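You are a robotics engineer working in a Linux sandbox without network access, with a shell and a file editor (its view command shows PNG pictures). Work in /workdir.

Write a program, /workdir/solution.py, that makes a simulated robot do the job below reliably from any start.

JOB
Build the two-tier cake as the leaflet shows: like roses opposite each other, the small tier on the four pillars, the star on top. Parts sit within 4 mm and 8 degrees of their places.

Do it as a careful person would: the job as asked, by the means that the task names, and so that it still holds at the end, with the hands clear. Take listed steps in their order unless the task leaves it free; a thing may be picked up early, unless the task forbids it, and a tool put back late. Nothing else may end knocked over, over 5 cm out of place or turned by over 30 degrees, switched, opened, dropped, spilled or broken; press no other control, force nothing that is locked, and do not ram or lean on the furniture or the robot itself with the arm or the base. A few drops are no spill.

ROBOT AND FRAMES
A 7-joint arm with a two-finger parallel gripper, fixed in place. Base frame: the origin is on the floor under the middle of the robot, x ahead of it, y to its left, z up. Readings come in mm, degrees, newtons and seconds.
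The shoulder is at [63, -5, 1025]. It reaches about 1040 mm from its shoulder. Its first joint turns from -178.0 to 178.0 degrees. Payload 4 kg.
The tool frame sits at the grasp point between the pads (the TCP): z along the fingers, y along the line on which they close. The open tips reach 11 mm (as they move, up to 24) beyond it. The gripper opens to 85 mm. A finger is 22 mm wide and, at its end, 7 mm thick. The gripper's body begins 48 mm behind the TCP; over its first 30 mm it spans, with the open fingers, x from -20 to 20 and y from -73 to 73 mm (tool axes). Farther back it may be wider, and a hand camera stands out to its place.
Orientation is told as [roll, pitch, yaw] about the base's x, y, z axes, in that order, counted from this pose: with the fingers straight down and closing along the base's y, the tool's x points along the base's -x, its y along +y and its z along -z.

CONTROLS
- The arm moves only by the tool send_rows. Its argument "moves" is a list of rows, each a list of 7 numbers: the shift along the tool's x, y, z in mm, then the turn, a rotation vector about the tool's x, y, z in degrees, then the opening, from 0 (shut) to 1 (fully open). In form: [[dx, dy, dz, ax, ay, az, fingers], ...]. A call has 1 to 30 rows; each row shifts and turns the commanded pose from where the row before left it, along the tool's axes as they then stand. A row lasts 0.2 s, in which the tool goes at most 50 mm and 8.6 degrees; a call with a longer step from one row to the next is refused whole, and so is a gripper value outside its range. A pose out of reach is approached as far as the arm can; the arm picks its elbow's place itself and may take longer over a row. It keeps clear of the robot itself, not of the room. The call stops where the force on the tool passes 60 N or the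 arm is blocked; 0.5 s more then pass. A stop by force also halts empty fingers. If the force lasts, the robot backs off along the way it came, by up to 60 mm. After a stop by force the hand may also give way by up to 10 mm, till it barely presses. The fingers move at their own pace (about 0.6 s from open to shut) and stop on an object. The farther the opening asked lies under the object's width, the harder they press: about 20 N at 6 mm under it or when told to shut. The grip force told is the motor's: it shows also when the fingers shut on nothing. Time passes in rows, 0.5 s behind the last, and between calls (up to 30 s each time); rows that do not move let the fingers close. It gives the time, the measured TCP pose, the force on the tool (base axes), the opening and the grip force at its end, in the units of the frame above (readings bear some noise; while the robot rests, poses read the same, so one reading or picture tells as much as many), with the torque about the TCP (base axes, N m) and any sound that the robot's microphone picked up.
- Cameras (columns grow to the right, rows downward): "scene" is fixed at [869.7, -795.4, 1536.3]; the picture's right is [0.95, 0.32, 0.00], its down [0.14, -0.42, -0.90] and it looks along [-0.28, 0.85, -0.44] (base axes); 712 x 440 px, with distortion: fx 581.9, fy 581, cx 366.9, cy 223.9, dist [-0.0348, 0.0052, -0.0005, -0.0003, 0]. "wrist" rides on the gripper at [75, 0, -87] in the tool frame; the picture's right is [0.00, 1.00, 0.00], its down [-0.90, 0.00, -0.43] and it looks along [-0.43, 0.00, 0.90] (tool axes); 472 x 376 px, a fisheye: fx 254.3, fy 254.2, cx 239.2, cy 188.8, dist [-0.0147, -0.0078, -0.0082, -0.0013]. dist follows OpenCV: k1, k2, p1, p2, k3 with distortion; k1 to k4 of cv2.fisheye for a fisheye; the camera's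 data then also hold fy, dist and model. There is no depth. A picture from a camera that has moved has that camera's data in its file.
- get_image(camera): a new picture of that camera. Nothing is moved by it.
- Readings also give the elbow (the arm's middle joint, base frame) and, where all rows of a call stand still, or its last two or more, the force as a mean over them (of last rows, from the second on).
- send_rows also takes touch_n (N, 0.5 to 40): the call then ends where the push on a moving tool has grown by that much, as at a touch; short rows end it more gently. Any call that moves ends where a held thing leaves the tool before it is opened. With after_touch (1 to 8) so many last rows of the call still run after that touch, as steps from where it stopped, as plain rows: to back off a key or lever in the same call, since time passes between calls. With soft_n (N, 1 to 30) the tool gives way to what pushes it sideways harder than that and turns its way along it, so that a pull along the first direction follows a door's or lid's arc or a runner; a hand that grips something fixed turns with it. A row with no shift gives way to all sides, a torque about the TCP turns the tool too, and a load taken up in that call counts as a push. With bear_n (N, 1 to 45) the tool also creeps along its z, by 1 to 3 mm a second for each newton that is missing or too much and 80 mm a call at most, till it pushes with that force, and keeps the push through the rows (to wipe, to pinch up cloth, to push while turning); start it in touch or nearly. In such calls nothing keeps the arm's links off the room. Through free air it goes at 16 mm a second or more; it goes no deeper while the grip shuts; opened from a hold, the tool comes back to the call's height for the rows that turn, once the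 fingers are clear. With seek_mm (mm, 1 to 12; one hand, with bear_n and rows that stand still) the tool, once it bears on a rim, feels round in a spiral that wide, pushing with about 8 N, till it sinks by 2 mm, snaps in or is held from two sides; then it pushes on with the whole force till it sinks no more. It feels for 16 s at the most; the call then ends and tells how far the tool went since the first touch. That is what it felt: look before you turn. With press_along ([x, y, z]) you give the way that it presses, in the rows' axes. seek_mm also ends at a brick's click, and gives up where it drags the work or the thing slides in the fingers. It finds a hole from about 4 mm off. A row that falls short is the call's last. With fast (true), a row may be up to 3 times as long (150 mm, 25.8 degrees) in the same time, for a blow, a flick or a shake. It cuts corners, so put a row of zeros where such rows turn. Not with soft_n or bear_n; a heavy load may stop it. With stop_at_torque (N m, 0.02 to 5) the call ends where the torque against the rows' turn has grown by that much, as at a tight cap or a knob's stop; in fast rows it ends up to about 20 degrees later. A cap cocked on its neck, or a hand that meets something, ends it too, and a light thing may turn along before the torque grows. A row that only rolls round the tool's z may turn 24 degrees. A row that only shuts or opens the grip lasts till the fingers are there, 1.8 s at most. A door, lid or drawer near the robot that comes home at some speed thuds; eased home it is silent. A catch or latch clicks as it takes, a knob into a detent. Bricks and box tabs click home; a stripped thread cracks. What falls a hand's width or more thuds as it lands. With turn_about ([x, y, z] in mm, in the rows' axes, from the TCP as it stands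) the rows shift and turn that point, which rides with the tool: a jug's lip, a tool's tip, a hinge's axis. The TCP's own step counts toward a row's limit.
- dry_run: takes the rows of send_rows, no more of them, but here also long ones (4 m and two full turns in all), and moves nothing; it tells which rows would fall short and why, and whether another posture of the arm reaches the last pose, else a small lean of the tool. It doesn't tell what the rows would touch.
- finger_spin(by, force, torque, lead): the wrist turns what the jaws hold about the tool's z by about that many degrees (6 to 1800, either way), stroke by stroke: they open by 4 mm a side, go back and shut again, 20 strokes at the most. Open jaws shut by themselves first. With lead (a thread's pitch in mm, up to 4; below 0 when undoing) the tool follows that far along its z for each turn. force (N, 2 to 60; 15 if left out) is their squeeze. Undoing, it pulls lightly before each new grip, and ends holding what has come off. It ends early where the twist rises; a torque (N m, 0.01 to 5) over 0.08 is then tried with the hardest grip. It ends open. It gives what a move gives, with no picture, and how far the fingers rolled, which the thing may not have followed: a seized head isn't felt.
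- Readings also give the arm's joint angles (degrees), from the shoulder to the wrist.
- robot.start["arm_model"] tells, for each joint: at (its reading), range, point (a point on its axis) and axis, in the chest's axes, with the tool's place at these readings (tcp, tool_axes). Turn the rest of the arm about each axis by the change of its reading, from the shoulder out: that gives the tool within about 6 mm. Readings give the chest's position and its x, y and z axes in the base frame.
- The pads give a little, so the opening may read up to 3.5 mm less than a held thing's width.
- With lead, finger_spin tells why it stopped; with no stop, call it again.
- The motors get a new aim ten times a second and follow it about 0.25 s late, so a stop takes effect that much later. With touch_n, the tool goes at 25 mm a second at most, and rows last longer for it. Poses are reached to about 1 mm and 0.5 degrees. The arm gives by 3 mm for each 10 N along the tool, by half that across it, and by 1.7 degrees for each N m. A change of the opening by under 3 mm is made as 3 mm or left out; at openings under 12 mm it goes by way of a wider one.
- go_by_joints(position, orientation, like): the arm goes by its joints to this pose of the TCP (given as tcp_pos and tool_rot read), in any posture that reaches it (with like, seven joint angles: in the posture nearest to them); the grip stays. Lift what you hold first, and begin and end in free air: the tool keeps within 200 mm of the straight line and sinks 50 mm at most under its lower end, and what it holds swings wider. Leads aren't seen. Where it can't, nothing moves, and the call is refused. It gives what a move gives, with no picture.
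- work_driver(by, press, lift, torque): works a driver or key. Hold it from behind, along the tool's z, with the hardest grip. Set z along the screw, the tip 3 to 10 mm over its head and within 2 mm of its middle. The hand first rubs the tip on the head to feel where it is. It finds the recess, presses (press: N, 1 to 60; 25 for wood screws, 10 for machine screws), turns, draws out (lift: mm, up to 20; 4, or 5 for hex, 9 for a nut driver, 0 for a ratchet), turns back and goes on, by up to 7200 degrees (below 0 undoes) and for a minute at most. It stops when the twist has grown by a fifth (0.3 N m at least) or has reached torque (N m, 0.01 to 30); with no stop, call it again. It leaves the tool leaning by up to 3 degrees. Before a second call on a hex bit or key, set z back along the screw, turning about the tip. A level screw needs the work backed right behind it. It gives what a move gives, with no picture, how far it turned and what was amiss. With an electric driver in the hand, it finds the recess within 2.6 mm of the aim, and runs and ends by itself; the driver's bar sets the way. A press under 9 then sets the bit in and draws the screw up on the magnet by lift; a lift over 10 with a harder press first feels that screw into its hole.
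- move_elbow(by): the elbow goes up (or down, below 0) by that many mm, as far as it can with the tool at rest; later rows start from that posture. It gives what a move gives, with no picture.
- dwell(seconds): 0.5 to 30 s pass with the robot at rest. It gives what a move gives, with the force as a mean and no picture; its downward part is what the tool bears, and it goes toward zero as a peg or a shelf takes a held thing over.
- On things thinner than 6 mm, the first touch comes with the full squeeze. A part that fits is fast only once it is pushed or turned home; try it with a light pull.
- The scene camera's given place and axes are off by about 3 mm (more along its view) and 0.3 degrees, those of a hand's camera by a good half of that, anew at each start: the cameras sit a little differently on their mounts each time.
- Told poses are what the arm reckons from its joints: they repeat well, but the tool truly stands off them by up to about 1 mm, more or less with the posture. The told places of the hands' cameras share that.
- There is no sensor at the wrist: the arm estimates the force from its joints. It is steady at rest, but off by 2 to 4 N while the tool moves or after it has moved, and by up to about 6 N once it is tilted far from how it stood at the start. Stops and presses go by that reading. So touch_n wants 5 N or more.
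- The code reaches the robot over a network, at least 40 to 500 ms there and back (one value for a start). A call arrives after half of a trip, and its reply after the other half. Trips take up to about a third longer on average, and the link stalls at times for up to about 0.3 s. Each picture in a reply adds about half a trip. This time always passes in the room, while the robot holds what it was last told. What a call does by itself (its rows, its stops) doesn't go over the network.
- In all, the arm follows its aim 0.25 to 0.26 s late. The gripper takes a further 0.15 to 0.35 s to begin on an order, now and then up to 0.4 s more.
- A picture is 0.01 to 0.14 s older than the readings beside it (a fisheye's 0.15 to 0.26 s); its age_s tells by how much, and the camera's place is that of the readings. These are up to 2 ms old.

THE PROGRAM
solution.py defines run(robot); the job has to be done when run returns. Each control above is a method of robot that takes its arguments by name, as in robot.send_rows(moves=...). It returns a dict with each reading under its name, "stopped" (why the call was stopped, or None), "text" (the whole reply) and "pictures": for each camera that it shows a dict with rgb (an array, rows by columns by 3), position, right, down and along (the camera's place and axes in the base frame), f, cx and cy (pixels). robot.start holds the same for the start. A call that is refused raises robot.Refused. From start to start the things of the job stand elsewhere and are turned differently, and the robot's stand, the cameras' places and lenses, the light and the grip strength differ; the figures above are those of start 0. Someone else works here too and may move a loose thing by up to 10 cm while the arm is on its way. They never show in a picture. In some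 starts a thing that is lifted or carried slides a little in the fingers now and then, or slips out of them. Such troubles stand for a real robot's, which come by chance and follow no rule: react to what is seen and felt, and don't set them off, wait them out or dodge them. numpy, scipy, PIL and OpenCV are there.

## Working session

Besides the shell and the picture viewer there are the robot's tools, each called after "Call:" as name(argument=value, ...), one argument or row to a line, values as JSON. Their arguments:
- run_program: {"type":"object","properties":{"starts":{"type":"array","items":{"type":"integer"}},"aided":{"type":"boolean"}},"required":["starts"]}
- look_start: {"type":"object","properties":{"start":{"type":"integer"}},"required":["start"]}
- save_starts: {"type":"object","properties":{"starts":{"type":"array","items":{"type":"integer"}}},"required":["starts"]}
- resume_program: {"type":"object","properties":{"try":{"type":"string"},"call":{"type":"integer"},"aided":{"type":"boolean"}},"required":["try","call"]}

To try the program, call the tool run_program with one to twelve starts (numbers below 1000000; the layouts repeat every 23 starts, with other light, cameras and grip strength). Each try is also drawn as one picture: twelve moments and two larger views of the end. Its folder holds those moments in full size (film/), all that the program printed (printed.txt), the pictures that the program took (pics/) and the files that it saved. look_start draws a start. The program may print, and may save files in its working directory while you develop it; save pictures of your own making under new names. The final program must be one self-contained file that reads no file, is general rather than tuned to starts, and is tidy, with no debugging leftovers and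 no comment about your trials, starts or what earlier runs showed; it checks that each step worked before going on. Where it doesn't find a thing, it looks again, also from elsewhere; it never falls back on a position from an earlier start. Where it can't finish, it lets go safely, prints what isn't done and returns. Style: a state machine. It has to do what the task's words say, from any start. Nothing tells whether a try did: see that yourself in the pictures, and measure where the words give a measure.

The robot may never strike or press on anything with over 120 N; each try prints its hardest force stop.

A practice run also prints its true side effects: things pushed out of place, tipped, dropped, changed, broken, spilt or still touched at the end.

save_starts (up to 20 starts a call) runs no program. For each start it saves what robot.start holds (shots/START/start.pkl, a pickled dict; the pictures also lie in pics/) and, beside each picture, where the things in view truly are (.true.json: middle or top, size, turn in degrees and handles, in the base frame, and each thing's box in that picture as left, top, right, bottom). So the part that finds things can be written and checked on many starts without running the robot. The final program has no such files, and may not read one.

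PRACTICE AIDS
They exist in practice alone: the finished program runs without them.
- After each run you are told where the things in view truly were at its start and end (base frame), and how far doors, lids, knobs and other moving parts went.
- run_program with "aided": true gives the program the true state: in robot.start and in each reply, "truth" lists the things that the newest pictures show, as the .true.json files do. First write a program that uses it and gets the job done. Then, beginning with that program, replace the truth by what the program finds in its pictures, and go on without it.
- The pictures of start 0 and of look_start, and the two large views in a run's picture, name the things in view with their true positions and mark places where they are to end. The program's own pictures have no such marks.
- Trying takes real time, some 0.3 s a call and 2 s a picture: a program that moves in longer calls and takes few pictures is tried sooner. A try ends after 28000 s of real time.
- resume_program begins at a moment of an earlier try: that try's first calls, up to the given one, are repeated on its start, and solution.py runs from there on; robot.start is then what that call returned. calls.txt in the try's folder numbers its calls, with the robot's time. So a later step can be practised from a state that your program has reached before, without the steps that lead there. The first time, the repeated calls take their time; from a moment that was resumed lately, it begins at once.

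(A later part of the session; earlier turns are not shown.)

```bash
cd /workdir && cat src/d_arm.py src/g_plan.py
```

```text
# --------------------------------------------------------------------------------------
# Moving the arm
# --------------------------------------------------------------------------------------
class Arm:
    """The robot in absolute poses: pose is the measured one, aim the commanded one."""

    def __init__(self, robot):
        self.robot = robot
        self.kinematics = Kinematics(robot.start)
        self.mount = np.zeros(6)
        self.read(robot.start)
        self.aim = self.pose
        self.asked = min(self.opening, FULL_OPENING)
        self.camera = self.pose.inverse().times(
            View(robot.start["pictures"]["wrist"], self.pose, self.opening, self.mount).told)

    def read(self, reply):
        rotation = Rotation.from_euler("xyz", reply["tool_rot"], degrees=True).as_matrix()
        self.pose = Pose(np.array(reply["tcp_pos"], float), rotation @ FINGERS_DOWN)
        self.opening = reply["grip_width"]
        self.force = np.array(reply["ft_force"], float)
        self.joints = np.array(reply["joint angles"], float)
        self.stopped = reply.get("stopped")

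    def rows(self, path):
        result = []
        for before, after in zip([self.aim] + path, path):
            step = before.inverse().times(after)
            swing = Rotation.from_matrix(step.R).as_rotvec(degrees=True)
            result.append([float(v) for v in (*step.p, *swing, self.asked / FULL_OPENING)])
        return result

    def follow(self, path, **guard):
        """Goes through the poses, a row each. False if the arm was stopped or fell short."""
        path = path + path[-1:]
        for first in range(0, len(path), 30):
            piece = path[first:first + 30]
            self.read(self.robot.send_rows(moves=self.rows(piece), **guard))
            self.aim = piece[-1]
            distance, angle = self.pose.gap(self.aim)
            if self.stopped or distance > 6 or angle > 3:
                self.aim = self.pose
                return False
        return True

    def straight(self, goal, step=20.0, swing=6.0, **guard):
        return self.follow(line(self.aim, goal, step, swing), **guard)

    def glide(self, path, step=45.0, swing=8.0):
        """Follows a finely sampled path with a soft start and end."""
        gaps = np.array([a.gap(b) for a, b in zip([self.aim] + path, path)])
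        effort = np.r_[0, np.cumsum(np.maximum(gaps[:, 0] / step, gaps[:, 1] / swing) + 1e-6)]
        count = int(np.ceil(effort[-1])) + 3
        speeds = np.minimum(np.minimum(np.arange(1, count + 1), np.arange(count, 0, -1)) / 3, 1)
        poses, result = [self.aim] + path, []
        for mark in np.interp(np.cumsum(speeds) / speeds.sum() * effort[-1], effort,
                              np.arange(len(poses))):
            index = min(int(mark), len(path) - 1)
            step_between = poses[index].inverse().times(poses[index + 1])
            share = mark - index
            swing_between = Rotation.from_matrix(step_between.R).as_rotvec()
            result.append(poses[index].times(Pose(
                share * step_between.p, Rotation.from_rotvec(share * swing_between).as_matrix())))
        return self.follow(result)

    def reaches(self, path):
        """Asks the robot whether it can follow the path from its present posture."""
        picks = np.unique(np.linspace(0, len(path) - 1, min(len(path), 28)).round().astype(int))
        reply = self.robot.dry_run(moves=self.rows([path[i] for i in picks]))
        return "fall short" not in reply["text"]

    def jump(self, goal, like):
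        """Changes the posture; for free air only."""
        orientation = Rotation.from_matrix(goal.R @ FINGERS_DOWN).as_euler("xyz", degrees=True)
        try:
            self.read(self.robot.go_by_joints(position=goal.p.tolist(), like=list(like),
                                              orientation=orientation.tolist()))
        except self.robot.Refused:
            return False
        arrived = not self.stopped and self.pose.gap(goal)[0] < 6
        self.aim = goal if arrived else self.pose
        return arrived

    def grip(self, opening):
        self.asked = float(np.clip(opening, 0, FULL_OPENING))
        self.read(self.robot.send_rows(moves=self.rows([self.aim])))

    def rest(self):
        self.read(self.robot.dwell(seconds=0.5))

    def look(self):
        picture = self.robot.get_image(camera="wrist")["pictures"]["wrist"]
        view = View(picture, self.pose, self.opening, self.mount)
        view.tool = view.told.times(self.camera.inverse())
        return view


# --------------------------------------------------------------------------------------
# The parts and the room
# --------------------------------------------------------------------------------------
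class Kind:
    """A sort of part, made of round pieces (start, end, radius) along its axis."""

    def __init__(self, name, pieces):
        self.name, self.pieces, self.tip = name, pieces, pieces[-1][1]
        self.spheres = np.pad(np.concatenate([
            ring(radius, 12 if radius < 30 else 36) + along * Z for start, end, radius in pieces
            for along in np.linspace(start, end, 2 + int((end - start) / 15))]), ((0, 0), (0, 1)))

    def solids(self, pose):
        if self is STAR:
            return [Box(pose, (-STAR_RADIUS, STAR_RADIUS), (-6, 6), (-STAR_RADIUS - 3, STAR_TIP))]
        return [Cylinder(pose.p, pose.axis, radius, start, end)
                for start, end, radius in self.pieces]


ROSE = Kind("rose", [(ROSE_TOP, ROSE_BASE, ROSE_RADIUS), (ROSE_BASE, ROSE_TIP, 2.5)])
PILLAR = Kind("pillar", [(PILLAR_TOP, PILLAR_CAP, 4.0), (PILLAR_CAP, PILLAR_BASE, PILLAR_RADIUS),
                         (PILLAR_BASE, PILLAR_TIP, 5.5)])
STAR = Kind("star", [(-STAR_RADIUS, STAR_RADIUS, STAR_RADIUS), (STAR_RADIUS, STAR_TIP, 2.5)])
TIER = Kind("small tier", [(0.0, PLATE_THICKNESS, PLATE_RADIUS),
                           (PLATE_THICKNESS, TIER_HEIGHT, TIER_RADIUS + 3)])

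# A part in the hand: its pose in the tool frame and its width between the pads.
Load = namedtuple("Load", "kind hold width cost")


def loads(kind, width, slants, depths, offsets=(0,), along=0.0, skew=0.0):
    """Ways to hold a part by the point that far along its axis, skew to the pads by that angle.

    Slants (from the fingers to the axis) and depths (beyond the TCP) come with their costs."""
    return [Load(kind, Pose(np.array([offset, 0.0, depth]), turn(Z, skew) @ turn(Y, slant))
                 .times(Pose(-along * Z, np.eye(3))), width,
                 slants[slant] + depths[depth] + abs(offset) / 10)
            for slant, depth, offset in itertools.product(slants, depths, offsets)]


# For inserting, a part is held so that the wrist camera sees its tip. Any hold will do for
# laying it down somewhere better: by the head's sides, by the stem, or by the head's ends.
ANY_SLANT = {side * slant: abs(slant - 90) / 60 for side in (-1, 1) for slant in range(30, 166, 15)}
STEEP_SLANT = {side * slant: abs(slant - 90) / 30 for side in (-1, 1) for slant in (72, 90, 108)}
TO_INSERT = {
    ROSE: loads(ROSE, 26.0, {20: 0.0, 28: 0.1, 12: 0.3, 36: 0.7}, {15: 0.0, 19: 0.5}, (0, -3)),
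    PILLAR: loads(PILLAR, 22.0, {0: 0.0, 12: 0.5}, {0: 0.0, 8: 0.5}),
    STAR: loads(STAR, STAR_THICKNESS, {20: 0.0, 28: 0.4}, {16: 0.0}),
}
TO_LAY = {
    ROSE: loads(ROSE, 26.0, ANY_SLANT, {17: 0.0, 20: 0.2, 23: 1.0})
    + loads(ROSE, 5.0, ANY_SLANT, {19: 2.0, 22: 2.3}, along=26.0)
    + [load for skew, depth in ((25, 19), (45, 19), (90, 28)) for side in (-1, 1)
       for load in loads(ROSE, 27.0, STEEP_SLANT, {depth: 1.5 + skew / 45}, (0, -5, 5),
                         skew=side * skew)],
}


# The small tier bears no squeeze, so its plate is only wedged: it lies on the lower fingertip
# and levers against the upper pad. The fingers close while they lie parallel to the plate,
# which meanwhile tips about the stand's far edge. Stages: opening, plate's tilt, hand's pitch.
WEDGE_REACH, WEDGE_GAP, WEDGE_WIDTH, WEDGE_DROOP = 53.0, 6.5, 9.4, 13.0
WEDGE_STAGES = [(66.0, -2.0, 0.0), (50.0, 3.0, 0.0), (36.0, 4.0, 2.0), (24.0, 5.5, 4.0),
                (13.0, 6.5, 7.0), (WEDGE_GAP, 10.0, 4.0), (WEDGE_GAP, 12.5, 0.0),
                (WEDGE_GAP, 15.0, 0.0)]
RELEASE_STAGES = [(WEDGE_GAP, 8.0, 0.0), (14.0, 4.0, 0.0), (24.0, -1.2, 0.0)]


class Wedge(namedtuple("Wedge", "angle offset side")):
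    """A hold on the plate from that angle in the tier's frame, that far off the tier's middle."""

    @property
    def overhang(self):
        """How far the fingertip's nearest point passes the tier's middle."""
        return self.offset - np.clip(self.offset, -FINGER_WIDTH / 2, FINGER_WIDTH / 2)

    def way(self, tier):
        """From the point that bears the plate to the tier's middle."""
        return -tier.R @ heading(self.angle - np.degrees(np.arcsin(self.overhang / WEDGE_REACH)))

    def tipped(self, tier, tilt, edge=STAND_RADIUS):
        """The level tier, raised on the hand's side about an edge that far beyond its middle."""
        way = self.way(tier)
        return tier.turned(np.cross(Z, way), tilt, tier.p + edge * way)

    def tool(self, tier, opening, tilt, pitch, edge=STAND_RADIUS):
        """The tool pose whose lower fingertip bears the tipped plate."""
        tipped, pitched = self.tipped(tier, tilt, edge), turn(np.cross(Z, self.way(tier)), pitch)
        forward, up = -pitched @ tier.R @ heading(np.float64(self.angle)), pitched @ Z
        left = np.cross(up, forward)
        return Pose(tipped.p - WEDGE_REACH * self.way(tipped) + (self.offset - self.overhang) * left
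                    - finger_tip(opening) * forward + opening / 2 * up, axes(forward, self.side * left))

    def load(self):
        """The tier as it hangs in this hold."""
        tier = Pose(np.zeros(3), np.eye(3))
        tool = self.tool(tier, WEDGE_WIDTH, WEDGE_DROOP, 0.0)
        return Load(TIER, tool.inverse().times(self.tipped(tier, WEDGE_DROOP)), WEDGE_WIDTH, 0.0)

    def bearing_edge(self):
        """How far beyond its middle the tipped plate first meets a pillar's cap."""
        way = self.way(Pose(np.zeros(3), np.eye(3)))
        return (flat(PILLAR_HOLES) @ way).max() + PILLAR_RADIUS


def around(part, hold, rolls):
    """The tool poses that hold the part in that way, rolled about the part's axis."""
    return [Pose(part.p, part.R @ roll).times(hold.inverse()) for roll in turn(Z, rolls)]


def upright(kind, tip, across=X):
    """The pose of a part that stands with its tip there."""
    return Pose(tip + kind.tip * Z, axes(-Z, across))


def fixtures(bench):
    """The furniture and the fixed things that stand by the rack."""
    left, right, front, back = RACK_OUTLINE
    far = 2000.0
    return {
        "counter": [Box(bench, (COUNTER_END, far), (COUNTER_FRONT, far), (-far, 0))],
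        "rack": [Box(bench, (left, right), (front, back), (0, RACK_HEIGHT))],
        "side table": [Box(bench, (-far, COUNTER_END + 15), (-270, far), (-far, -20))],
        "shelf": [Box(bench, (COUNTER_END - 100, far), (425, far), (0, 315))],
        "fountain kit": [Box(bench, (158, 212), (-80, 77), (0, 10)),
                         Cylinder(bench.apply([184, -48, 0]), Z, 14, 0, 152),
                         Cylinder(bench.apply([184, 42, 0]), Z, 27, 0, 156),
                         Cylinder(bench.apply([332, 12, 0]), Z, 95, 0, 45),
                         Box(bench, (440, far), (COUNTER_FRONT, far), (0, 200)),
                         Box(bench, (280, far), (205, far), (0, 290))],
    }


def cake_solids(cake):
    return [Cylinder(cake.p, Z, CAKE_RADIUS + 2, -CAKE_HEIGHT, 1),
            Cylinder(cake.p, Z, BOARD_RADIUS, -CAKE_HEIGHT, 14 - CAKE_HEIGHT)]


def leaflet_solids(face):
    half = LEAFLET_WIDTH / 2 + 6
    return [Box(face, (-half, half), (0, LEAFLET_LENGTH + 6), (-120, 4))]


# --------------------------------------------------------------------------------------
# Planning
# --------------------------------------------------------------------------------------
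FIRM = ("counter", "rack")      # things that a light touch does no harm


class Planner:
    """Chooses poses and ways that are in reach and clear of things: {name: solids}."""

    def __init__(self, arm):
        self.arm, self.kinematics, self.things = arm, arm.kinematics, {}

    def gaps(self, poses, opening, load=None, ignored=()):
        """For each tool pose, how far the hand and its load stay from everything."""
        spheres = hand_spheres(opening)
        if load is not None:
            held = load.kind.spheres.copy()
            held[:, :3] = load.hold.apply(held[:, :3])
            spheres = np.vstack([spheres, held])
        solids = [solid for name, solids in self.things.items() if name not in ignored
                  for solid in solids]
        return clearance(solids, *stacked(poses), spheres)

    def costs(self, options, opening, least, ample, load=None, ignored=()):
        """The cost of each option, a list of tool poses: inf if too tight or out of reach."""
        count = len(options[0])
        poses = [pose for option in options for pose in option]
        result = self.kinematics.strain(poses).reshape(-1, count).max(1)
        tightness = np.zeros(len(options))
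        loose = [name for name in self.things if name not in FIRM]
        for (left_out, enough), stage in itertools.product(
                ((loose, least + 3), ([*FIRM, *ignored], ample)), range(count)):
            alive = np.flatnonzero(np.isfinite(result))
            if len(alive):
                gaps = self.gaps([options[i][stage] for i in alive], opening, load, left_out)
                tightness[alive] = np.maximum(tightness[alive], (enough - gaps) / (enough - least))
                result[tightness > 1] = np.inf
        return result + 3 * tightness ** 2

    def detours(self, poses):
        """The cost of the wrist's turn from where it is to each pose."""
        joints = self.kinematics.solve(*stacked([self.arm.aim] + poses))[0]
        return np.abs(joints[1:] - joints[0])[:, 4:].max(1) / 180

    def viewpoint(self, eye, target, load=None):
        """A tool pose from which the camera, at or above eye, shows the target well."""
        rows = {-0.25: 0.0, -0.05: 0.1, -0.45: 0.3}
        choices = list(itertools.product(rows, np.arange(0.0, 360.0, 20.0)))
        for rise in (0, 30, 60, 110):
            poses = [Pose(eye + rise * Z, axes(target - eye - rise * Z, heading(roll))
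                          @ axes([0, row, 1], X).T).times(self.arm.camera.inverse())
                     for row, roll in choices]
            costs = self.costs([[pose] for pose in poses], self.arm.opening, 20, 35, load)
            costs += self.detours(poses) + [rows[row] for row, _ in choices]
            if costs.min() < 4:
                return poses[costs.argmin()]
        return None

    def ways(self, start, goal, level):
        """Curves from start to goal, the most direct first; level ones turn only about z."""
        joints = self.kinematics.solve(*stacked([start, goal]))[0]
        distance = length(goal.p - start.p)
        inward = -self.kinematics.outward((start.p + goal.p) / 2)
        for rise, pull, (early, late) in itertools.product(
                (0, 50, 110, 180, 270), (0, 110, -110), ((0, 1), (0.25, 0.75), (0.5, 1), (0, 0.5))):
            count = int(8 + (distance + 2 * rise) / 12 + np.abs(joints[1] - joints[0]).max() / 4)
            t = np.linspace(0, 1, count)[:, None]
            top = max(start.p[2], goal.p[2]) + rise
            handles = [p + (top - p[2]) * Z * (rise > 0) + pull * inward for p in (start.p, goal.p)]
            places = ((1 - t) ** 3 * start.p + 3 * t * (1 - t) ** 2 * handles[0]
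                      + 3 * t ** 2 * (1 - t) * handles[1] + t ** 3 * goal.p)
            share = np.clip((t - early) / (late - early), 0, 1)
            share = share ** 2 * (3 - 2 * share)
            if level or start.gap(goal)[1] < 25:
                whole = Rotation.from_matrix(start.R.T @ goal.R).as_rotvec()
                rotations = start.R @ Rotation.from_rotvec(share * whole).as_matrix()
            else:
                rotations = self.kinematics.rotations(joints[0] + share * (joints[1] - joints[0]))
            rotations[-1] = goal.R
            yield [Pose(p, R) for p, R in zip(places, rotations)]

    def route(self, start, goal, load):
        """A clear way from start (left out) to goal, or None."""
        ends = self.gaps([start, goal], self.arm.opening, load)
        for path in self.ways(start, goal, load is not None and load.kind is TIER):
            places, rotations = stacked(path)
            joints, strain = self.kinematics.solve(places, rotations)
            entered = np.isfinite(strain).argmax()
            if (not np.isfinite(strain[entered:]).all()
                    or np.abs(np.diff(joints[entered:], axis=0)).max(initial=0) > 70):
                continue
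            wanted = np.minimum(18, np.minimum(ends[0] - 2 + 0.2 * length(places - start.p),
                                               ends[1] - 2 + 0.2 * length(places - goal.p)))
            if (self.gaps(path, self.arm.opening, load) > wanted).all():
                return path[1:]
        return None

    def home(self):
        """An easy pose high over the counter's front."""
        outward = self.kinematics.outward(self.arm.aim.p)
        return Pose(self.kinematics.shoulder + 430 * outward + 190 * Z,
                    axes(-Z * cos(15) + outward * sin(15), outward))

    def travel(self, goal, load=None):
        """Moves through free air to the goal, if need be by way of another posture."""
        arm = self.arm
        path = self.route(arm.aim, goal, load)
        if path is None or not arm.reaches(path):
            if load is not None and load.kind is TIER:
                raise Trouble("no level way for the small tier")
            self.reset_posture(load)
            path = self.route(arm.aim, goal, load)
            if path is None or not arm.reaches(path):
                raise Trouble("no clear way to the next pose")
        if not arm.glide(path):
            raise Trouble(f"the arm did not arrive ({arm.stopped})")

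    def reset_posture(self, load):
        arm, home = self.arm, self.home()
        path = self.route(arm.aim, home, load)
        if path is None or not arm.reaches(path):
            path = self.route(arm.aim, Pose(home.p, arm.aim.R), load)
        if path is None or not (arm.glide(path) or arm.pose.p[2] > home.p[2] - 40):
            raise Trouble("no clear way up")
        arm.jump(home, self.kinematics.solve(*stacked([home]))[0][0])

    def pick_options(self, name, parts, load, rolls, least=2.0):
        """The tool poses that take the part, at any of its poses, in that way; and their costs."""
        grasps = [grasp for part in parts for grasp in around(part, load.hold, rolls)]
        options = [[grasp, grasp.shifted(-18 * grasp.axis), grasp.shifted(-APPROACH * grasp.axis),
                    grasp.shifted(20 * Z), grasp.shifted(45 * Z)] for grasp in grasps]
        return grasps, load.cost + self.costs(options, load.width + SPARE_OPENING, least,
                                              least + 10, ignored=[name])

    def insert_options(self, load, hole, depth, across=None):
        """The tool poses that hold the load with its tip in the hole's mouth, and their costs."""
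        rolls = np.arange(0.0, 360.0, 10.0) if across is None else np.array([0.0, 180.0])
        tools = around(upright(load.kind, hole, X if across is None else across), load.hold, rolls)
        options = [[tool.shifted(-depth * Z), tool.shifted(-depth * Z - 30 * tool.axis),
                    tool.shifted(HOVER * Z), tool.shifted(60 * Z)] for tool in tools]
        return tools, self.costs(options, load.width + SPARE_OPENING, 4, 14)

    def resting_places(self, name, kind, bench):
        """Poses in which the part could lie free, with the cost of taking it up to insert it."""
        height = kind.pieces[1 if kind is PILLAR else 0][2] + 1.5
        spots = [(x, -52, RACK_HEIGHT + height) for x in range(-100, 101, 25)]
        spots += [(x, y, height) for x in range(-110, 111, 55) for y in (90, 130, 170)]
        parts = [Pose(bench.apply(spot), axes(heading(bench.yaw + angle), Z))
                 for spot in spots for angle in np.arange(0.0, 360.0, 22.5)]
        others = [solid for key, solids in self.things.items() for solid in solids
                  if key not in (name, *FIRM)]
        free = np.minimum(clearance(others, *stacked(parts), kind.spheres), 12 + 9 * clearance(
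            self.things["rack"], *stacked(parts), kind.spheres))
        parts = [part for part, gap in zip(parts, free) if gap > 14]
        again = np.min([self.pick_options(name, parts, load, np.array([0.0, 180.0]))[1]
                        .reshape(-1, 2).min(1) for load in TO_INSERT[kind]], axis=0)
        costs = np.minimum(again, 6.0) + (np.maximum(45 - free[free > 14], 0) / 20) ** 2
        order = np.argsort(costs)
        chosen = np.r_[order[:12], order[12::8]]
        return [parts[i] for i in chosen], costs[chosen]

    def lay_options(self, name, load, places):
        """The tool poses that lay the load at one of these resting places, and their costs."""
        tools, costs = self.pick_options(name, places[0], load._replace(cost=0.0),
                                         np.array([0.0, 180.0]))
        return tools, costs + np.repeat(places[1], 2)

    def plan_pick(self, name, part, choices, onward, rolls):
        """The cheapest (cost, tool pose, load), counting the cost onward(load); or None."""
        best = (np.inf, None, None)
        for load in sorted(choices, key=lambda load: load.cost):
            if load.cost >= best[0]:
                break
            grasps, costs = self.pick_options(name, [part], load, rolls)
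            costs += self.detours(grasps) / 3
            if costs.min() < best[0]:
                best = min(best, (costs.min() + onward(load), grasps[costs.argmin()], load),
                           key=lambda plan: plan[0])
        return best if np.isfinite(best[0]) else None

    def plan_tier(self, tier, seat):
        """(wedge, the tier's pose on the pillars) for each way to carry it, the best first."""
        wedges = [Wedge(angle, offset, side) for angle in np.arange(0.0, 360.0, 5.0)
                  for offset in (0, -8, 8, -16, 16, -24, 24, -32, 32) for side in (-1, 1)]
        wide, closed, lifted = WEDGE_STAGES[0], WEDGE_STAGES[-4], WEDGE_STAGES[-1]
        start = [wedge.tool(tier, *wide) for wedge in wedges]
        costs = self.costs([[tool, tool.shifted(-APPROACH * tool.axis),
                             tool.shifted(-APPROACH * tool.axis + 40 * Z)] for tool in start],
                           wide[0], 2.0, 8, ignored=["small tier"])
        costs += self.costs([[wedge.tool(tier, *closed), wedge.tool(tier, *lifted).shifted(130 * Z)]
                             for wedge in wedges], closed[0], 2.0, 8, ignored=["small tier"])
        costs += [(wedge.offset / 16) ** 2 for wedge in wedges]
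        if not np.isfinite(costs).any():
            return []
        wedges, start, costs = zip(*[entry for entry in zip(wedges, start, costs) if np.isfinite(entry[2])])
        plans = [(wedge, Pose(seat.p, seat.R @ turn(Z, 90.0 * quarter)))
                 for wedge in wedges for quarter in range(4)]
        ends = [wedge.tool(goal, *RELEASE_STAGES[-1], wedge.bearing_edge()) for wedge, goal in plans]
        costs = np.repeat(costs, 4) + self.costs(
            [[tool, tool.shifted(-40 * tool.axis), tool.shifted(65 * Z)] for tool in ends],
            RELEASE_STAGES[-1][0], 1.5, 6)
        costs += [tool.gap(end)[1] / 90 for tool, end in zip((tool for tool in start for _ in range(4)), ends)]
        return [plans[i] for i in np.argsort(costs) if np.isfinite(costs[i])]
```

```bash
cd /workdir && cat src/h_job.py src/z_run.py dev/hooks.py dev/run.py dev/x0.py dev/x1.py dev/x2.py
```

```text
# --------------------------------------------------------------------------------------
# The job
# --------------------------------------------------------------------------------------
State = enum.Enum("State", "SURVEY CHOOSE FIND PICK LAY INSERT FETCH_TIER SET_TIER CHECK "
                           "RECOVER FINISH DONE")
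Step = namedtuple("Step", "name kind colour hole")
Part = namedtuple("Part", "kind colour pose")

# The leaflet's steps. Holes count as in CAKE_HOLES; the star's plane holds the yellow roses.
STEPS = [Step("back pink rose", ROSE, "pink", 1), Step("left yellow rose", ROSE, "yellow", 2),
         Step("right yellow rose", ROSE, "yellow", 0), Step("front pink rose", ROSE, "pink", 3),
         Step("back left pillar", PILLAR, None, 5), Step("back right pillar", PILLAR, None, 4),
         Step("front left pillar", PILLAR, None, 6), Step("front right pillar", PILLAR, None, 7),
         Step("small tier", TIER, None, None), Step("star", STAR, None, None)]
SEATED = {ROSE: ROSE_TIP - ROSE_BASE, PILLAR: PILLAR_TIP - PILLAR_BASE, STAR: 40.0}
GUIDED = {ROSE: 20.0, PILLAR: 66.0, STAR: 25.0}      # how deep a tip goes while it is held
HOLE_SIZE = {ROSE: ROSE_HOLE, PILLAR: PILLAR_HOLE, STAR: STAR_HOLE}
PILLAR_HEIGHT = PILLAR_BASE - PILLAR_CAP


class Job:
    def __init__(self, robot):
        self.arm = Arm(robot)
        self.planner = Planner(self.arm)
        self.things = self.planner.things
        self.cake = self.bench = self.tier = None
        self.parts = {}                     # the loose parts by name
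        self.names = (f"part {number}" for number in itertools.count())
        self.done, self.tries = [], {}
        self.step = self.target = self.load = self.places = None

    def run(self):
        state = State.SURVEY
        while state is not State.DONE:
            try:
                state = getattr(self, state.name.lower())()
            except Trouble as trouble:
                print(f"{self.step.name if self.step else 'survey'}: {trouble}")
                state = State.FINISH if state is State.RECOVER else State.RECOVER

    # ---- looking ------------------------------------------------------------------------
    def look_from(self, eye, target):
        """A view of the target from about there, as a list that is empty if there is none."""
        pose = self.planner.viewpoint(eye, target, self.load)
        if pose is None:
            return []
        self.planner.travel(pose, self.load)
        return [self.arm.look()]

    def look_round(self, target, height, radius, count, first=0.0):
        """Views of the target from a circle above it."""
        angles = bearing(self.arm.kinematics.outward(target)) + first + np.arange(count) * 360 / count
        return [view for eye in target + height * Z + radius * heading(angles)
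                for view in self.look_from(eye, target)]

    def on_counter(self, point):
        x, y, z = self.bench.local(point)
        return COUNTER_END < x < 440 and COUNTER_FRONT < y < 330 and 2 < z < CAKE_HEIGHT + 40

    def beside_cake(self, point):
        return self.on_counter(point) and self.cake.local(point)[0] < -BOARD_RADIUS - 20

    def note(self, part):
        """Enters a loose part, in place of an earlier entry for it."""
        for name, known in list(self.parts.items()):
            if known.kind is part.kind and length(known.pose.p - part.pose.p) < 20:
                self.forget(name)
        name = next(self.names)
        self.parts[name], self.things[name] = part, part.kind.solids(part.pose)
        return name

    def forget(self, name):
        self.parts.pop(name, None)
        self.things.pop(name, None)

    def note_roses(self, views):
        """Enters the loose roses that the views show; returns the names of the well seen ones."""
        seated = [self.hole(step) for step in self.done if step.kind is ROSE]
        sockets = self.bench.apply(flat(RACK_ROSE_SOCKETS) + (RACK_HEIGHT - SOCKET_DEPTH) * Z)
        for name, (kind, colour, pose) in list(self.parts.items()):
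            steep = [view for view in views if angle_between(view.eye - pose.p, Z) < 40
                     and view.sees(pose.p + ring(ROSE_RADIUS, 8)).all()]
            if kind is ROSE and len(steep) > 1 and not any(rose_shows(view, colour, pose)
                                                           for view in steep):
                self.forget(name)
        names, floors = [], self.bench.p[2] + np.array([0.0, RACK_HEIGHT, CAKE_HEIGHT])
        for colour in ("pink", "yellow"):
            for head in find_heads(views, colour, self.on_counter):
                if any(length(head - 12 * Z - hole) < 12 for hole in seated):
                    continue
                pose = lying_rose(views, colour, head, floors)
                for socket in sockets[length(head - ROSE_TIP * Z - sockets) < 7]:
                    pose = upright(ROSE, np.r_[head[:2], socket[2]])
                if pose is not None:
                    names.append(self.note(Part(ROSE, colour, pose)))
        return names

    def hole(self, step):
        """The mouth of the hole that the step's part goes into."""
        if step.kind is STAR:
            return self.tier.p + TIER_HEIGHT * Z
        return self.cake.apply(CAKE_HOLES[step.hole])

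    # ---- states -------------------------------------------------------------------------
    def survey(self):
        """Finds the large tier, calibrates the camera on it and maps the bench."""
        arm, planner = self.arm, self.planner
        self.things["counter"] = [Cylinder(np.zeros(3), Z, 3000, 0, COUNTER_HEIGHT + 160)]
        home, views, cake = planner.home(), [], None
        for angle in (0, 35, -35, 70, -70, 105, -105):
            planner.travel(home.turned(Z, angle, arm.kinematics.shoulder))
            views.append(arm.look())
            cake = find_cake(views[-1], COUNTER_HEIGHT + CAKE_HEIGHT)
            if cake is not None:
                break
        else:
            raise Trouble("the large tier is not in sight")

        outward = arm.kinematics.outward(cake.p)
        for distance, tilt, swing, twist in ((220, 15, 0, 0), (240, 15, 0, 80), (240, 15, 0, -80),
                                             (230, 42, 0, 0), (250, 35, -60, -50), (250, 35, 60, 50)):
            way = turn(Z, swing) @ outward
            rotation = axes(-Z * cos(tilt) + way * sin(tilt), way) @ turn(Z, twist)
            sight = unit(rotation @ arm.camera.R @ [0, -0.2, 1])
            pose = Pose(cake.p - distance * sight - rotation @ arm.camera.p, rotation)
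            if np.isfinite(planner.costs([[pose]], arm.opening, 5, 6)[0]):
                planner.travel(pose)
                views.append(arm.look())
        cake, misfit = calibrate(views, cake)
        if misfit > 1.5:
            raise Trouble("the pictures of the large tier disagree")

        counter = cake.p[2] - CAKE_HEIGHT
        bench = find_rack(views, counter, cake)
        for angle in (-35, -55, 35, 55):
            if bench is None:
                spot = Pose(cake.p, np.eye(3)).turned(Z, angle, arm.kinematics.shoulder).p
                views += self.look_from(spot + 280 * Z, spot)
                bench = find_rack(views, counter, cake)
        if bench is None:
            raise Trouble("the rack is not in sight")
        self.bench, self.cake = bench, nearest_quarter(cake, bench.yaw)
        leaflet = find_leaflet(views, bench, cake)
        if leaflet is None:
            raise Trouble("the leaflet is not in sight")
        self.things.update(fixtures(bench), cake=cake_solids(cake), leaflet=leaflet_solids(leaflet))
        self.things["rack's load"] = [Box(bench, (-130, 130), (-20, 20), (0, 140))]

        for x, y in ((-90, -70), (100, -70), (100, 130), (-90, 130)):
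            views += self.look_from(bench.apply([x, y, 310]), bench.apply([x, 0.8 * y, 0]))
        self.bench = bench = refine_rack(views, bench) or bench
        self.things.update(fixtures(bench))
        del self.things["rack's load"]
        floor = (RACK_HEIGHT - SOCKET_DEPTH) * Z
        for socket in flat(RACK_PILLAR_SOCKETS):
            self.note(Part(PILLAR, None, upright(PILLAR, bench.apply(socket + floor))))
        self.note(Part(STAR, None, upright(STAR, bench.apply(floor), bench.R[:, 0])))
        self.note_roses(views[-4:])
        self.tier = find_tier(views, counter + STAND_HEIGHT, bench.yaw, self.beside_cake)
        if self.tier is not None:
            self.things["small tier"] = TIER.solids(self.tier)
        return State.CHOOSE

    def choose(self):
        """Takes up the leaflet's next step."""
        self.step = next((step for step in STEPS if step not in self.done), None)
        if self.step is None:
            return State.FINISH
        self.tries[self.step] = self.tries.get(self.step, 0) + 1
        if self.tries[self.step] > 6:
            return State.FINISH
        return State.FETCH_TIER if self.step.kind is TIER else State.FIND

    def candidates(self):
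        names = [name for name, part in self.parts.items()
                 if (part.kind, part.colour) == (self.step.kind, self.step.colour)]
        return sorted(names, key=lambda name: (name != self.target,
                                               length(self.parts[name].pose.p - self.cake.p)))

    def find(self):
        """Measures the pose of a part for the present step."""
        self.arm.grip(FULL_OPENING)
        if self.step.kind is not ROSE:
            self.target = self.candidates()[0]
            self.look_round(self.parts[self.target].pose.p, 190, 80, 3)
            return State.PICK
        if not self.candidates():
            self.note_roses([view for x, y in itertools.product((-120, 20, 150), (-80, 50, 180))
                             for view in self.look_from(self.bench.apply([x, y, 290]),
                                                        self.bench.apply([x, y, 0]))])
        if not self.candidates():
            raise Trouble("no such part is in sight")
        name = self.candidates()[0]
        place = self.parts[name].pose.p
        self.forget(name)
        seen = self.note_roses(self.look_round(place, 230, 80, 3, 60.0 * self.tries[self.step]))
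        seen = [name for name in seen if name in self.candidates()
                and length(self.parts[name].pose.p - place) < 40]
        if not seen:
            raise Trouble("the part is not where it was")
        self.target = seen[0]
        return State.PICK

    def pick(self):
        """Takes the part: so that it can be inserted, or else so that it can be laid down."""
        arm, planner, name = self.arm, self.planner, self.target
        kind, colour, pose = self.parts[name]
        rolls = np.array([0.0, 180.0]) if kind is STAR else np.arange(0.0, 360.0, 10.0)
        plan = planner.plan_pick(name, pose, TO_INSERT[kind],
                                 lambda load: self.insert_options(load)[1].min(), rolls)
        self.places = None
        if kind in TO_LAY and (plan is None or plan[0] > 2.5 + self.tries[self.step]):
            places = planner.resting_places(name, kind, self.bench)
            other = planner.plan_pick(name, pose, TO_LAY[kind], lambda load: planner.lay_options(
                name, load, places)[1].min(), rolls)
            if other is not None and (plan is None or other[0] < plan[0]):
                plan, self.places = other, places
        if plan is None:
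            raise Trouble("the part can not be reached")
        _, grasp, load = plan

        arm.grip(load.width + SPARE_OPENING)
        planner.travel(grasp.shifted(-APPROACH * grasp.axis))
        view = arm.look()
        if kind is ROSE and not rose_shows(view, colour, pose):
            raise Trouble("the part has moved")
        if not arm.straight(grasp, step=5.0, touch_n=8):
            raise Trouble("the fingers met something")
        arm.grip(0)
        if abs(arm.opening - load.width) > 5:
            raise Trouble(f"the fingers shut to {arm.opening} mm")
        self.load = load
        self.forget(name)
        arm.look()
        arm.straight(grasp.shifted(45 * Z), step=8.0)
        self.check_load()
        arm.look()
        return State.INSERT if self.places is None else State.LAY

    def check_load(self):
        if self.arm.opening < min(self.load.width / 2, self.load.width - 2.5):
            self.load = None
            raise Trouble("the part has left the fingers")

    def let_go(self):
        """Opens the fingers a little and draws them back."""
        arm, width = self.arm, self.load.width
        arm.grip(width + SPARE_OPENING)
        self.load = None
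        arm.look()
        arm.straight(arm.aim.shifted(-APPROACH * arm.aim.axis), step=10.0)

    def lay(self):
        """Lays the part down where it can be taken up better."""
        arm, load = self.arm, self.load
        tools, costs = self.planner.lay_options(self.target, load, self.places)
        tool = tools[costs.argmin()]
        self.planner.travel(tool.shifted(30 * Z), load)
        self.check_load()
        arm.straight(tool, step=5.0, touch_n=6)
        self.let_go()
        self.target = self.note(Part(load.kind, self.step.colour, tool.times(load.hold)))
        return State.CHOOSE

    def insert_options(self, load):
        across = self.cake.R[:, 0] if load.kind is STAR else None
        return self.planner.insert_options(load, self.hole(self.step), GUIDED[load.kind], across)

    def insert(self):
        """Guides the tip into its hole along the line of sight, lowers the part and lets go."""
        arm, step, kind = self.arm, self.step, self.step.kind
        hole = self.hole(step)
        tools, costs = self.insert_options(self.load)
        tool = tools[(costs + self.planner.detours(tools) / 3).argmin()]
        across = tool.times(self.load.hold).R[:, 0]
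        away = (12 if kind is PILLAR else 5) * unit((hole - tool.apply(arm.camera.p)) * [1, 1, 0])
        self.planner.travel(tool.shifted(HOVER * Z + away), self.load)
        for _ in range(4):
            self.check_load()
            view = arm.look()
            part = view.tool.times(self.load.hold)
            hole = dark_spot(view, hole, HOLE_SIZE[kind], 5.0)
            if hole is None:
                raise Trouble("the hole is not where it was")
            if kind is ROSE:
                part = held_rose(view, step.colour, part)
            else:
                ray = held_tip(view, kind, part, hole)
                part = None if ray is None else swung_to(part, kind, view.eye, ray)
            if part is None:
                raise Trouble("the part's tip does not show")
            print('tilt', angle_between(part.axis, -Z).round(1), 'hole', hole - self.hole(step))
            self.load = self.load._replace(hold=view.tool.inverse().times(part))
            tool = upright(kind, hole, across).times(self.load.hold.inverse())
            if angle_between(part.axis, -Z) < 100 / kind.tip:
                break
            arm.straight(tool.shifted(HOVER * Z + away), step=8.0, swing=3.0)

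        tip = part.p + kind.tip * part.axis
        sight, mouth = unit(tip - view.eye), arm.aim.shifted(hole - tip)
        path = line(arm.aim, mouth.shifted(-7 * sight), 5.0)
        path += line(path[-1], mouth.shifted(-1 * Z), 2.5)
        path += line(path[-1], mouth.shifted(-GUIDED[kind] * Z), 4.0)
        arm.follow(path, touch_n=5)
        arm.look()
        print('depth', mouth.p[2] - arm.pose.p[2])
        if mouth.p[2] - arm.pose.p[2] < 0.45 * GUIDED[kind]:
            raise Trouble("the part does not go into its hole")
        self.let_go()
        return State.CHECK

    def check(self):
        """Makes sure that the step's part sits in its place."""
        step = self.step
        if step.kind is not TIER:
            seat = upright(step.kind, self.hole(step) - SEATED[step.kind] * Z, self.cake.R[:, 0])
            self.things[step.name] = step.kind.solids(seat)
        else:
            seat = self.tier
        views = self.look_round(self.cake.p + 40 * Z if step.kind is TIER else seat.p, 200, 90, 2, 90.0)
        if step.kind is TIER:
            spots = [dark_spot(view, seat.p + TIER_HEIGHT * Z, STAR_HOLE, 9.0) for view in views]
            if all(spot is not None for spot in spots):
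                print('top', intersect([v.eye for v in views], [unit(p - v.eye) for p, v in zip(spots, views)])[0] - seat.p)
        self.done.append(step)
        return State.CHOOSE

    def fetch_tier(self):
        """Wedges the small tier's plate between the fingers and lifts it off its stand."""
        arm, planner = self.arm, self.planner
        arm.grip(FULL_OPENING)
        views = self.look_round(self.tier.p + 25 * Z, 210, 40, 3)
        tier = find_tier(views, self.bench.p[2] + STAND_HEIGHT, self.bench.yaw, self.beside_cake)
        if tier is None:
            raise Trouble("the small tier is not where it was")
        self.tier, self.things["small tier"] = tier, TIER.solids(tier)
        plans = planner.plan_tier(tier, self.cake.shifted(PILLAR_HEIGHT * Z))
        if not plans:
            raise Trouble("the plate can not be reached")
        wedge, self.seat = self.wedge, _ = plans[0]
        print(wedge, self.seat.yaw)
        entry = wedge.tool(tier, *WEDGE_STAGES[0]).shifted(-1.5 * wedge.way(tier))
        arm.grip(WEDGE_STAGES[0][0])
        planner.travel(entry.shifted(-APPROACH * entry.axis))
        arm.look()
        if not arm.straight(entry, step=4.0, touch_n=7):
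            raise Trouble("the fingers met something")
        arm.look()
        self.load = wedge.load()
        for stage in WEDGE_STAGES[1:]:
            arm.grip(stage[0])
            arm.straight(wedge.tool(tier, *stage), step=1.5, swing=1.0)
        del self.things["small tier"]
        arm.straight(arm.aim.shifted(25 * Z), step=4.0)
        arm.look()
        return State.SET_TIER

    def set_tier(self):
        """Lowers the plate's far holes over their pegs, then tips it down onto the near ones."""
        arm, wedge, seat = self.arm, self.wedge, self.seat
        edge = wedge.bearing_edge()
        tool = wedge.tipped(seat, WEDGE_DROOP, edge).times(self.load.hold.inverse())
        self.planner.travel(tool.shifted(25 * Z), self.load)
        arm.look()
        for height in (12, 8, 4, 0):
            arm.straight(tool.shifted(height * Z), step=1.5)
            print(height, arm.opening)
            arm.look()
        for stage in RELEASE_STAGES:
            arm.grip(stage[0])
            arm.straight(wedge.tool(seat, *stage, edge), step=1.5)
            print(stage, arm.opening)
            arm.look()
        self.load = None
        arm.straight(arm.aim.shifted(-40 * arm.aim.axis), step=6.0)
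        arm.look()
        self.tier = seat
        self.things["small tier"] = TIER.solids(self.tier)
        return State.CHECK

    def recover(self):
        arm = self.arm
        if self.load is not None:
            return State.FINISH
        if self.step is None:
            return State.FINISH
        arm.grip(max(arm.asked, 37))
        arm.straight(arm.aim.shifted(-APPROACH * arm.aim.axis), step=10.0)
        return State.CHOOSE

    def finish(self):
        missing = [step.name for step in STEPS if step not in self.done]
        print("Not done: " + ", ".join(missing) if missing else "The cake is built.")
        return State.DONE


def run(robot):
    Job(robot).run()


# ===== development hooks =====
import pickle as _pk
np.set_printoptions(precision=1, suppress=True, linewidth=200)
_LOG = []
_STATE = {'call': 0, 'truth': None, 'tag': ''}
class _Spy:
    def __init__(s, robot): s._r = robot; s.start = robot.start; s.Refused = robot.Refused
    def __getattr__(s, name):
        f = getattr(s._r, name)
        def call(**k):
            _STATE['call'] += 1
            o = f(**k)
            if 'truth' in o: _STATE['truth'] = o['truth']
            if name == 'dry_run':
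                if 'fall short' in o['text']: print('   dry:', o['text'][:260])
            elif name != 'get_image':
                _STATE['last'] = {a: b for a, b in o.items() if a not in ('pictures', 'truth')}
                _CALLS.append('%d %s n=%s %s t=%s p=%s r=%s F=%s T=%s w=%s g=%s j=%s %s %s' % (_STATE['call'], name, len(k.get('moves', [])), {a: b for a, b in k.items() if a != 'moves'}, o.get('time_s'), o.get('tcp_pos'), o.get('tool_rot'), o.get('ft_force'), o.get('ft_torque'), o.get('grip_width'), o.get('grip_force'), o.get('joint angles'), o.get('stopped'), [l for l in o['text'].split('\n') if l.split(':')[0] not in _STD]))
                extra = [l for l in o['text'].split('\n') if l.split(':')[0] not in _STD and 'joints allow' not in l and 'mean force' not in l and not l.startswith('stopped')]
                if o.get('stopped') or extra: print('   call', _STATE['call'], (o.get('stopped') or '')[:70], extra, o.get('ft_force'))
            return o
        return call
_CALLS = []
_STD = ('time_s', 'tcp_pos', 'tool_rot', 'ft_force', 'ft_torque', 'grip_width', 'grip_force', 'joint angles', 'elbow', 'chest position', 'chest axes')
_look = Arm.look
def _spy_look(self):
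    v = _look(self)
    import inspect
    v.tag = _STATE['tag'] or '/'.join(f.function for f in inspect.stack()[1:4][::-1])
    v.n = len(_LOG)
    _LOG.append(dict(tag=v.tag, call=_STATE['call'], rgb=v.rgb.astype(np.uint8), told=tuple(v.told), tool=tuple(v.tool), opening=v.opening, focal=v.focal, centre=v.centre, lens=v.lens, mount=self.mount.copy(), truth=_STATE['truth'], last=_STATE.get('last'), hold=(lambda l: l and tuple(l.hold))(getattr(_STATE.get('job'),'load',None)), step=(lambda x: x and x.name)(getattr(_STATE.get('job'),'step',None))))
    return v
Arm.look = _spy_look
def _save():
    _pk.dump(_LOG, open('views.pkl', 'wb'))
    open('moves.txt', 'w').write('\n'.join(_CALLS))
import time as _time, traceback as _tb
_SKIP = globals().get('_SKIP', ())
def _wrap(name):
    f = getattr(Job, name)
    def g(self):
        t = _time.process_time(); c = _STATE['call']; n = len(_LOG); r = None
        try:
            r = f(self); return r
        finally:
            l = self.load; x = ''
            if l is not None: x = 'hold %s ax %s w %s' % (l.hold.p, l.hold.axis.round(2).tolist(), self.arm.opening)
            if name in ('find',) and self.target in self.parts: p = self.parts[self.target].pose; x = '%s tilt %.0f' % (self.bench.local(p.p), angle_between(p.axis, -Z))
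            _NOTES.append('%s/%s c%d v%d-%d cpu%.0f t%s %s' % (self.step.name if self.step else '', name, c, n, len(_LOG), _time.process_time() - t, (_STATE.get('last') or {}).get('time_s'), x))
    setattr(Job, name, g)
_NOTES = []
for _s in State:
    if hasattr(Job, _s.name.lower()): _wrap(_s.name.lower())
_print = print
def print(*a):
    _NOTES.append('      ' + ' '.join(map(str, a))); _print(*a)
def run(robot):
    job = Job(_Spy(robot)); _STATE['job'] = job
    for s in _SKIP: STEPS.remove([x for x in STEPS if x.name == s][0])
    try: job.run()
    except Exception: print(_tb.format_exc()[-1500:])
    finally:
        _save(); open('notes.txt', 'w').write('\n'.join(_NOTES) + '\n')
        _pk.dump(dict(cake=job.cake and tuple(job.cake), bench=job.bench and tuple(job.bench), tier=job.tier and tuple(job.tier), mount=job.arm.mount), open('job.pkl', 'wb'))
np.set_printoptions(precision=1, suppress=True, linewidth=200)
class RawArm(Arm):
    def __init__(self, robot):
        self.robot = robot; self.read(robot.start); self.aim = self.pose; self.asked = min(self.opening, FULL_OPENING)
    def read(self, reply):
        Arm.read(self, reply); self.reply = reply
    def tell(self, tag, what='small'):
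        o = self.robot.get_image(camera='wrist'); t = o.get('truth') or []
        t = t['things'] if isinstance(t, dict) else t
        print(tag, 'w', self.opening, 'g', self.reply['grip_force'], 'Fz', self.force[2], self.stopped, [(x['centre'], x['yaw'], x['tilt']) for x in t if what in x['name']])
    def tier(self):
        t = self.robot.get_image(camera='wrist')['truth']; t = t['things'] if isinstance(t, dict) else t
        return [x for x in t if 'small' in x['name']][0]
def face(arm, head, r, pitch, z, centre):
    way = heading(np.array(float(head))); fwd = way * cos(pitch) - Z * sin(pitch)
    return Pose(np.r_[centre[:2], z] - r * way - 24 * fwd, axes(fwd, arm.aim.R[:, 0])), way
def trial(robot, angle, offset, err=(0, 0, 0), quarter=0):
    arm = RawArm(robot); arm.asked = 66
    tier = level_pose(255.7, 502.9, 895, -45); seat = level_pose(472.3 + err[0], 374.5 + err[1], 979.8, -41 + err[2] + 90 * quarter)
    w = Wedge(angle, offset, 1)
    arm.grip(66)
    e = w.tool(tier, *WEDGE_STAGES[0]).shifted(-1.5 * w.way(tier))
    print(arm.straight(e.shifted(-37 * w.way(tier)), step=8.0, swing=3), arm.straight(e, step=4.0))
    for st in WEDGE_STAGES[1:]:
        arm.grip(st[0]); arm.straight(w.tool(tier, *st), step=1.5, swing=1.0)
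        if st[0] < 14: arm.tell(st)
    arm.straight(arm.aim.shifted(25 * Z), step=4.0); arm.tell('up')
    p = arm.pose.times(w.load().hold); print('model', p.apply(26 * Z))
    edge = w.bearing_edge(); tool = w.tipped(seat, WEDGE_DROOP, edge).times(w.load().hold.inverse())
    up = Pose(np.r_[arm.aim.p[:2], tool.p[2] + 60], arm.aim.R).shifted(30 * X + 25 * Y)
    print(arm.glide(line(arm.aim, up) + line(up, tool.shifted(60 * Z)) + line(tool.shifted(60 * Z), tool.shifted(25 * Z))))
    arm.tell('hover'); p = arm.pose.times(w.load().hold); print('model', p.apply(26 * Z))
    for h in (10, 5, 0):
        arm.straight(tool.shifted(h * Z), step=1.5); arm.tell(h)
    for st in RELEASE_STAGES:
        arm.grip(st[0]); arm.straight(w.tool(seat, *st, edge), step=1.5); arm.tell(st)
    arm.straight(arm.aim.shifted(-40 * arm.aim.axis), step=6.0); arm.tell('out')
def run(robot):
    trial(robot, 329, 49)
def fk(K, q):
    q = np.array(q, float); R = np.eye(3); p = K.shoulder.copy()
    for i, (axis, a) in enumerate(zip((Z, Y, -Z, Y, -Z, Y, -Z), q)):
        R = R @ turn(axis, a)
        if i in (1, 3, 5): p = p + R[:, 2] * {1: K.upper, 3: K.fore, 5: K.hand}[i]
    return Pose(p, R @ K.FLANGE)
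def run(robot):
    arm = Arm(robot); K = arm.kinematics
    def dry(path):
        t = robot.dry_run(moves=arm.rows(path))['text']
        return t.replace('\n', ' | ').replace('would fall short: ', '').replace(' (1 is at the shoulder)', '')
    for q in ([60, -20, 0, 95, 0, 100, 90], [60, -50, 0, 95, 0, 110, 90], [165, -50, 0, 95, 0, 110, 90], [168, -15, 0, 95, 0, 95, 90], [168, 25, 20, 100, 40, 70, 20], [165, 45, 45, 110, 60, 75, -50]):
        g = fk(K, q)
        try:
            o = robot.go_by_joints(position=g.p.tolist(), like=q, orientation=Rotation.from_matrix(g.R @ FINGERS_DOWN).as_euler("xyz", degrees=True).tolist())
            arm.read(o); arm.aim = g; print('ok', o['time_s'], arm.pose.p, arm.joints, arm.stopped)
        except robot.Refused as e: print('refused', q, str(e)[:200])
    tier = level_pose(78.5, 466.5, 895, -45); seat = level_pose(285, 339, 980, -45)
    for a in (230, 245, 260, 275):
        e = Wedge(a, 0, 1).tool(tier, *WEDGE_STAGES[0]); b = e.shifted(-45 * e.axis)
        print(a, dry(line(arm.aim, b.shifted(100 * Z), 50, 8) + line(b.shifted(100 * Z), b, 50, 8) + [e])[:200])
    e = Wedge(245, 0, 1).tool(tier, *WEDGE_STAGES[0]).shifted(150 * Z)
    print(arm.straight(e), arm.joints)
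    for a in (205, 215, 225, 235, 245):
        s = Wedge(a, 0, 1).tool(seat, 24, -1, 0)
        print(a, dry(line(arm.aim, s.shifted(70 * Z), 30, 8) + [s, s.shifted(-40 * s.axis)])[:200])
    s = Wedge(228, 0, 1).tool(seat, 24, -1, 0)
    print(arm.straight(s.shifted(70 * Z)), arm.joints)
    print(arm.straight(s), arm.joints)
```

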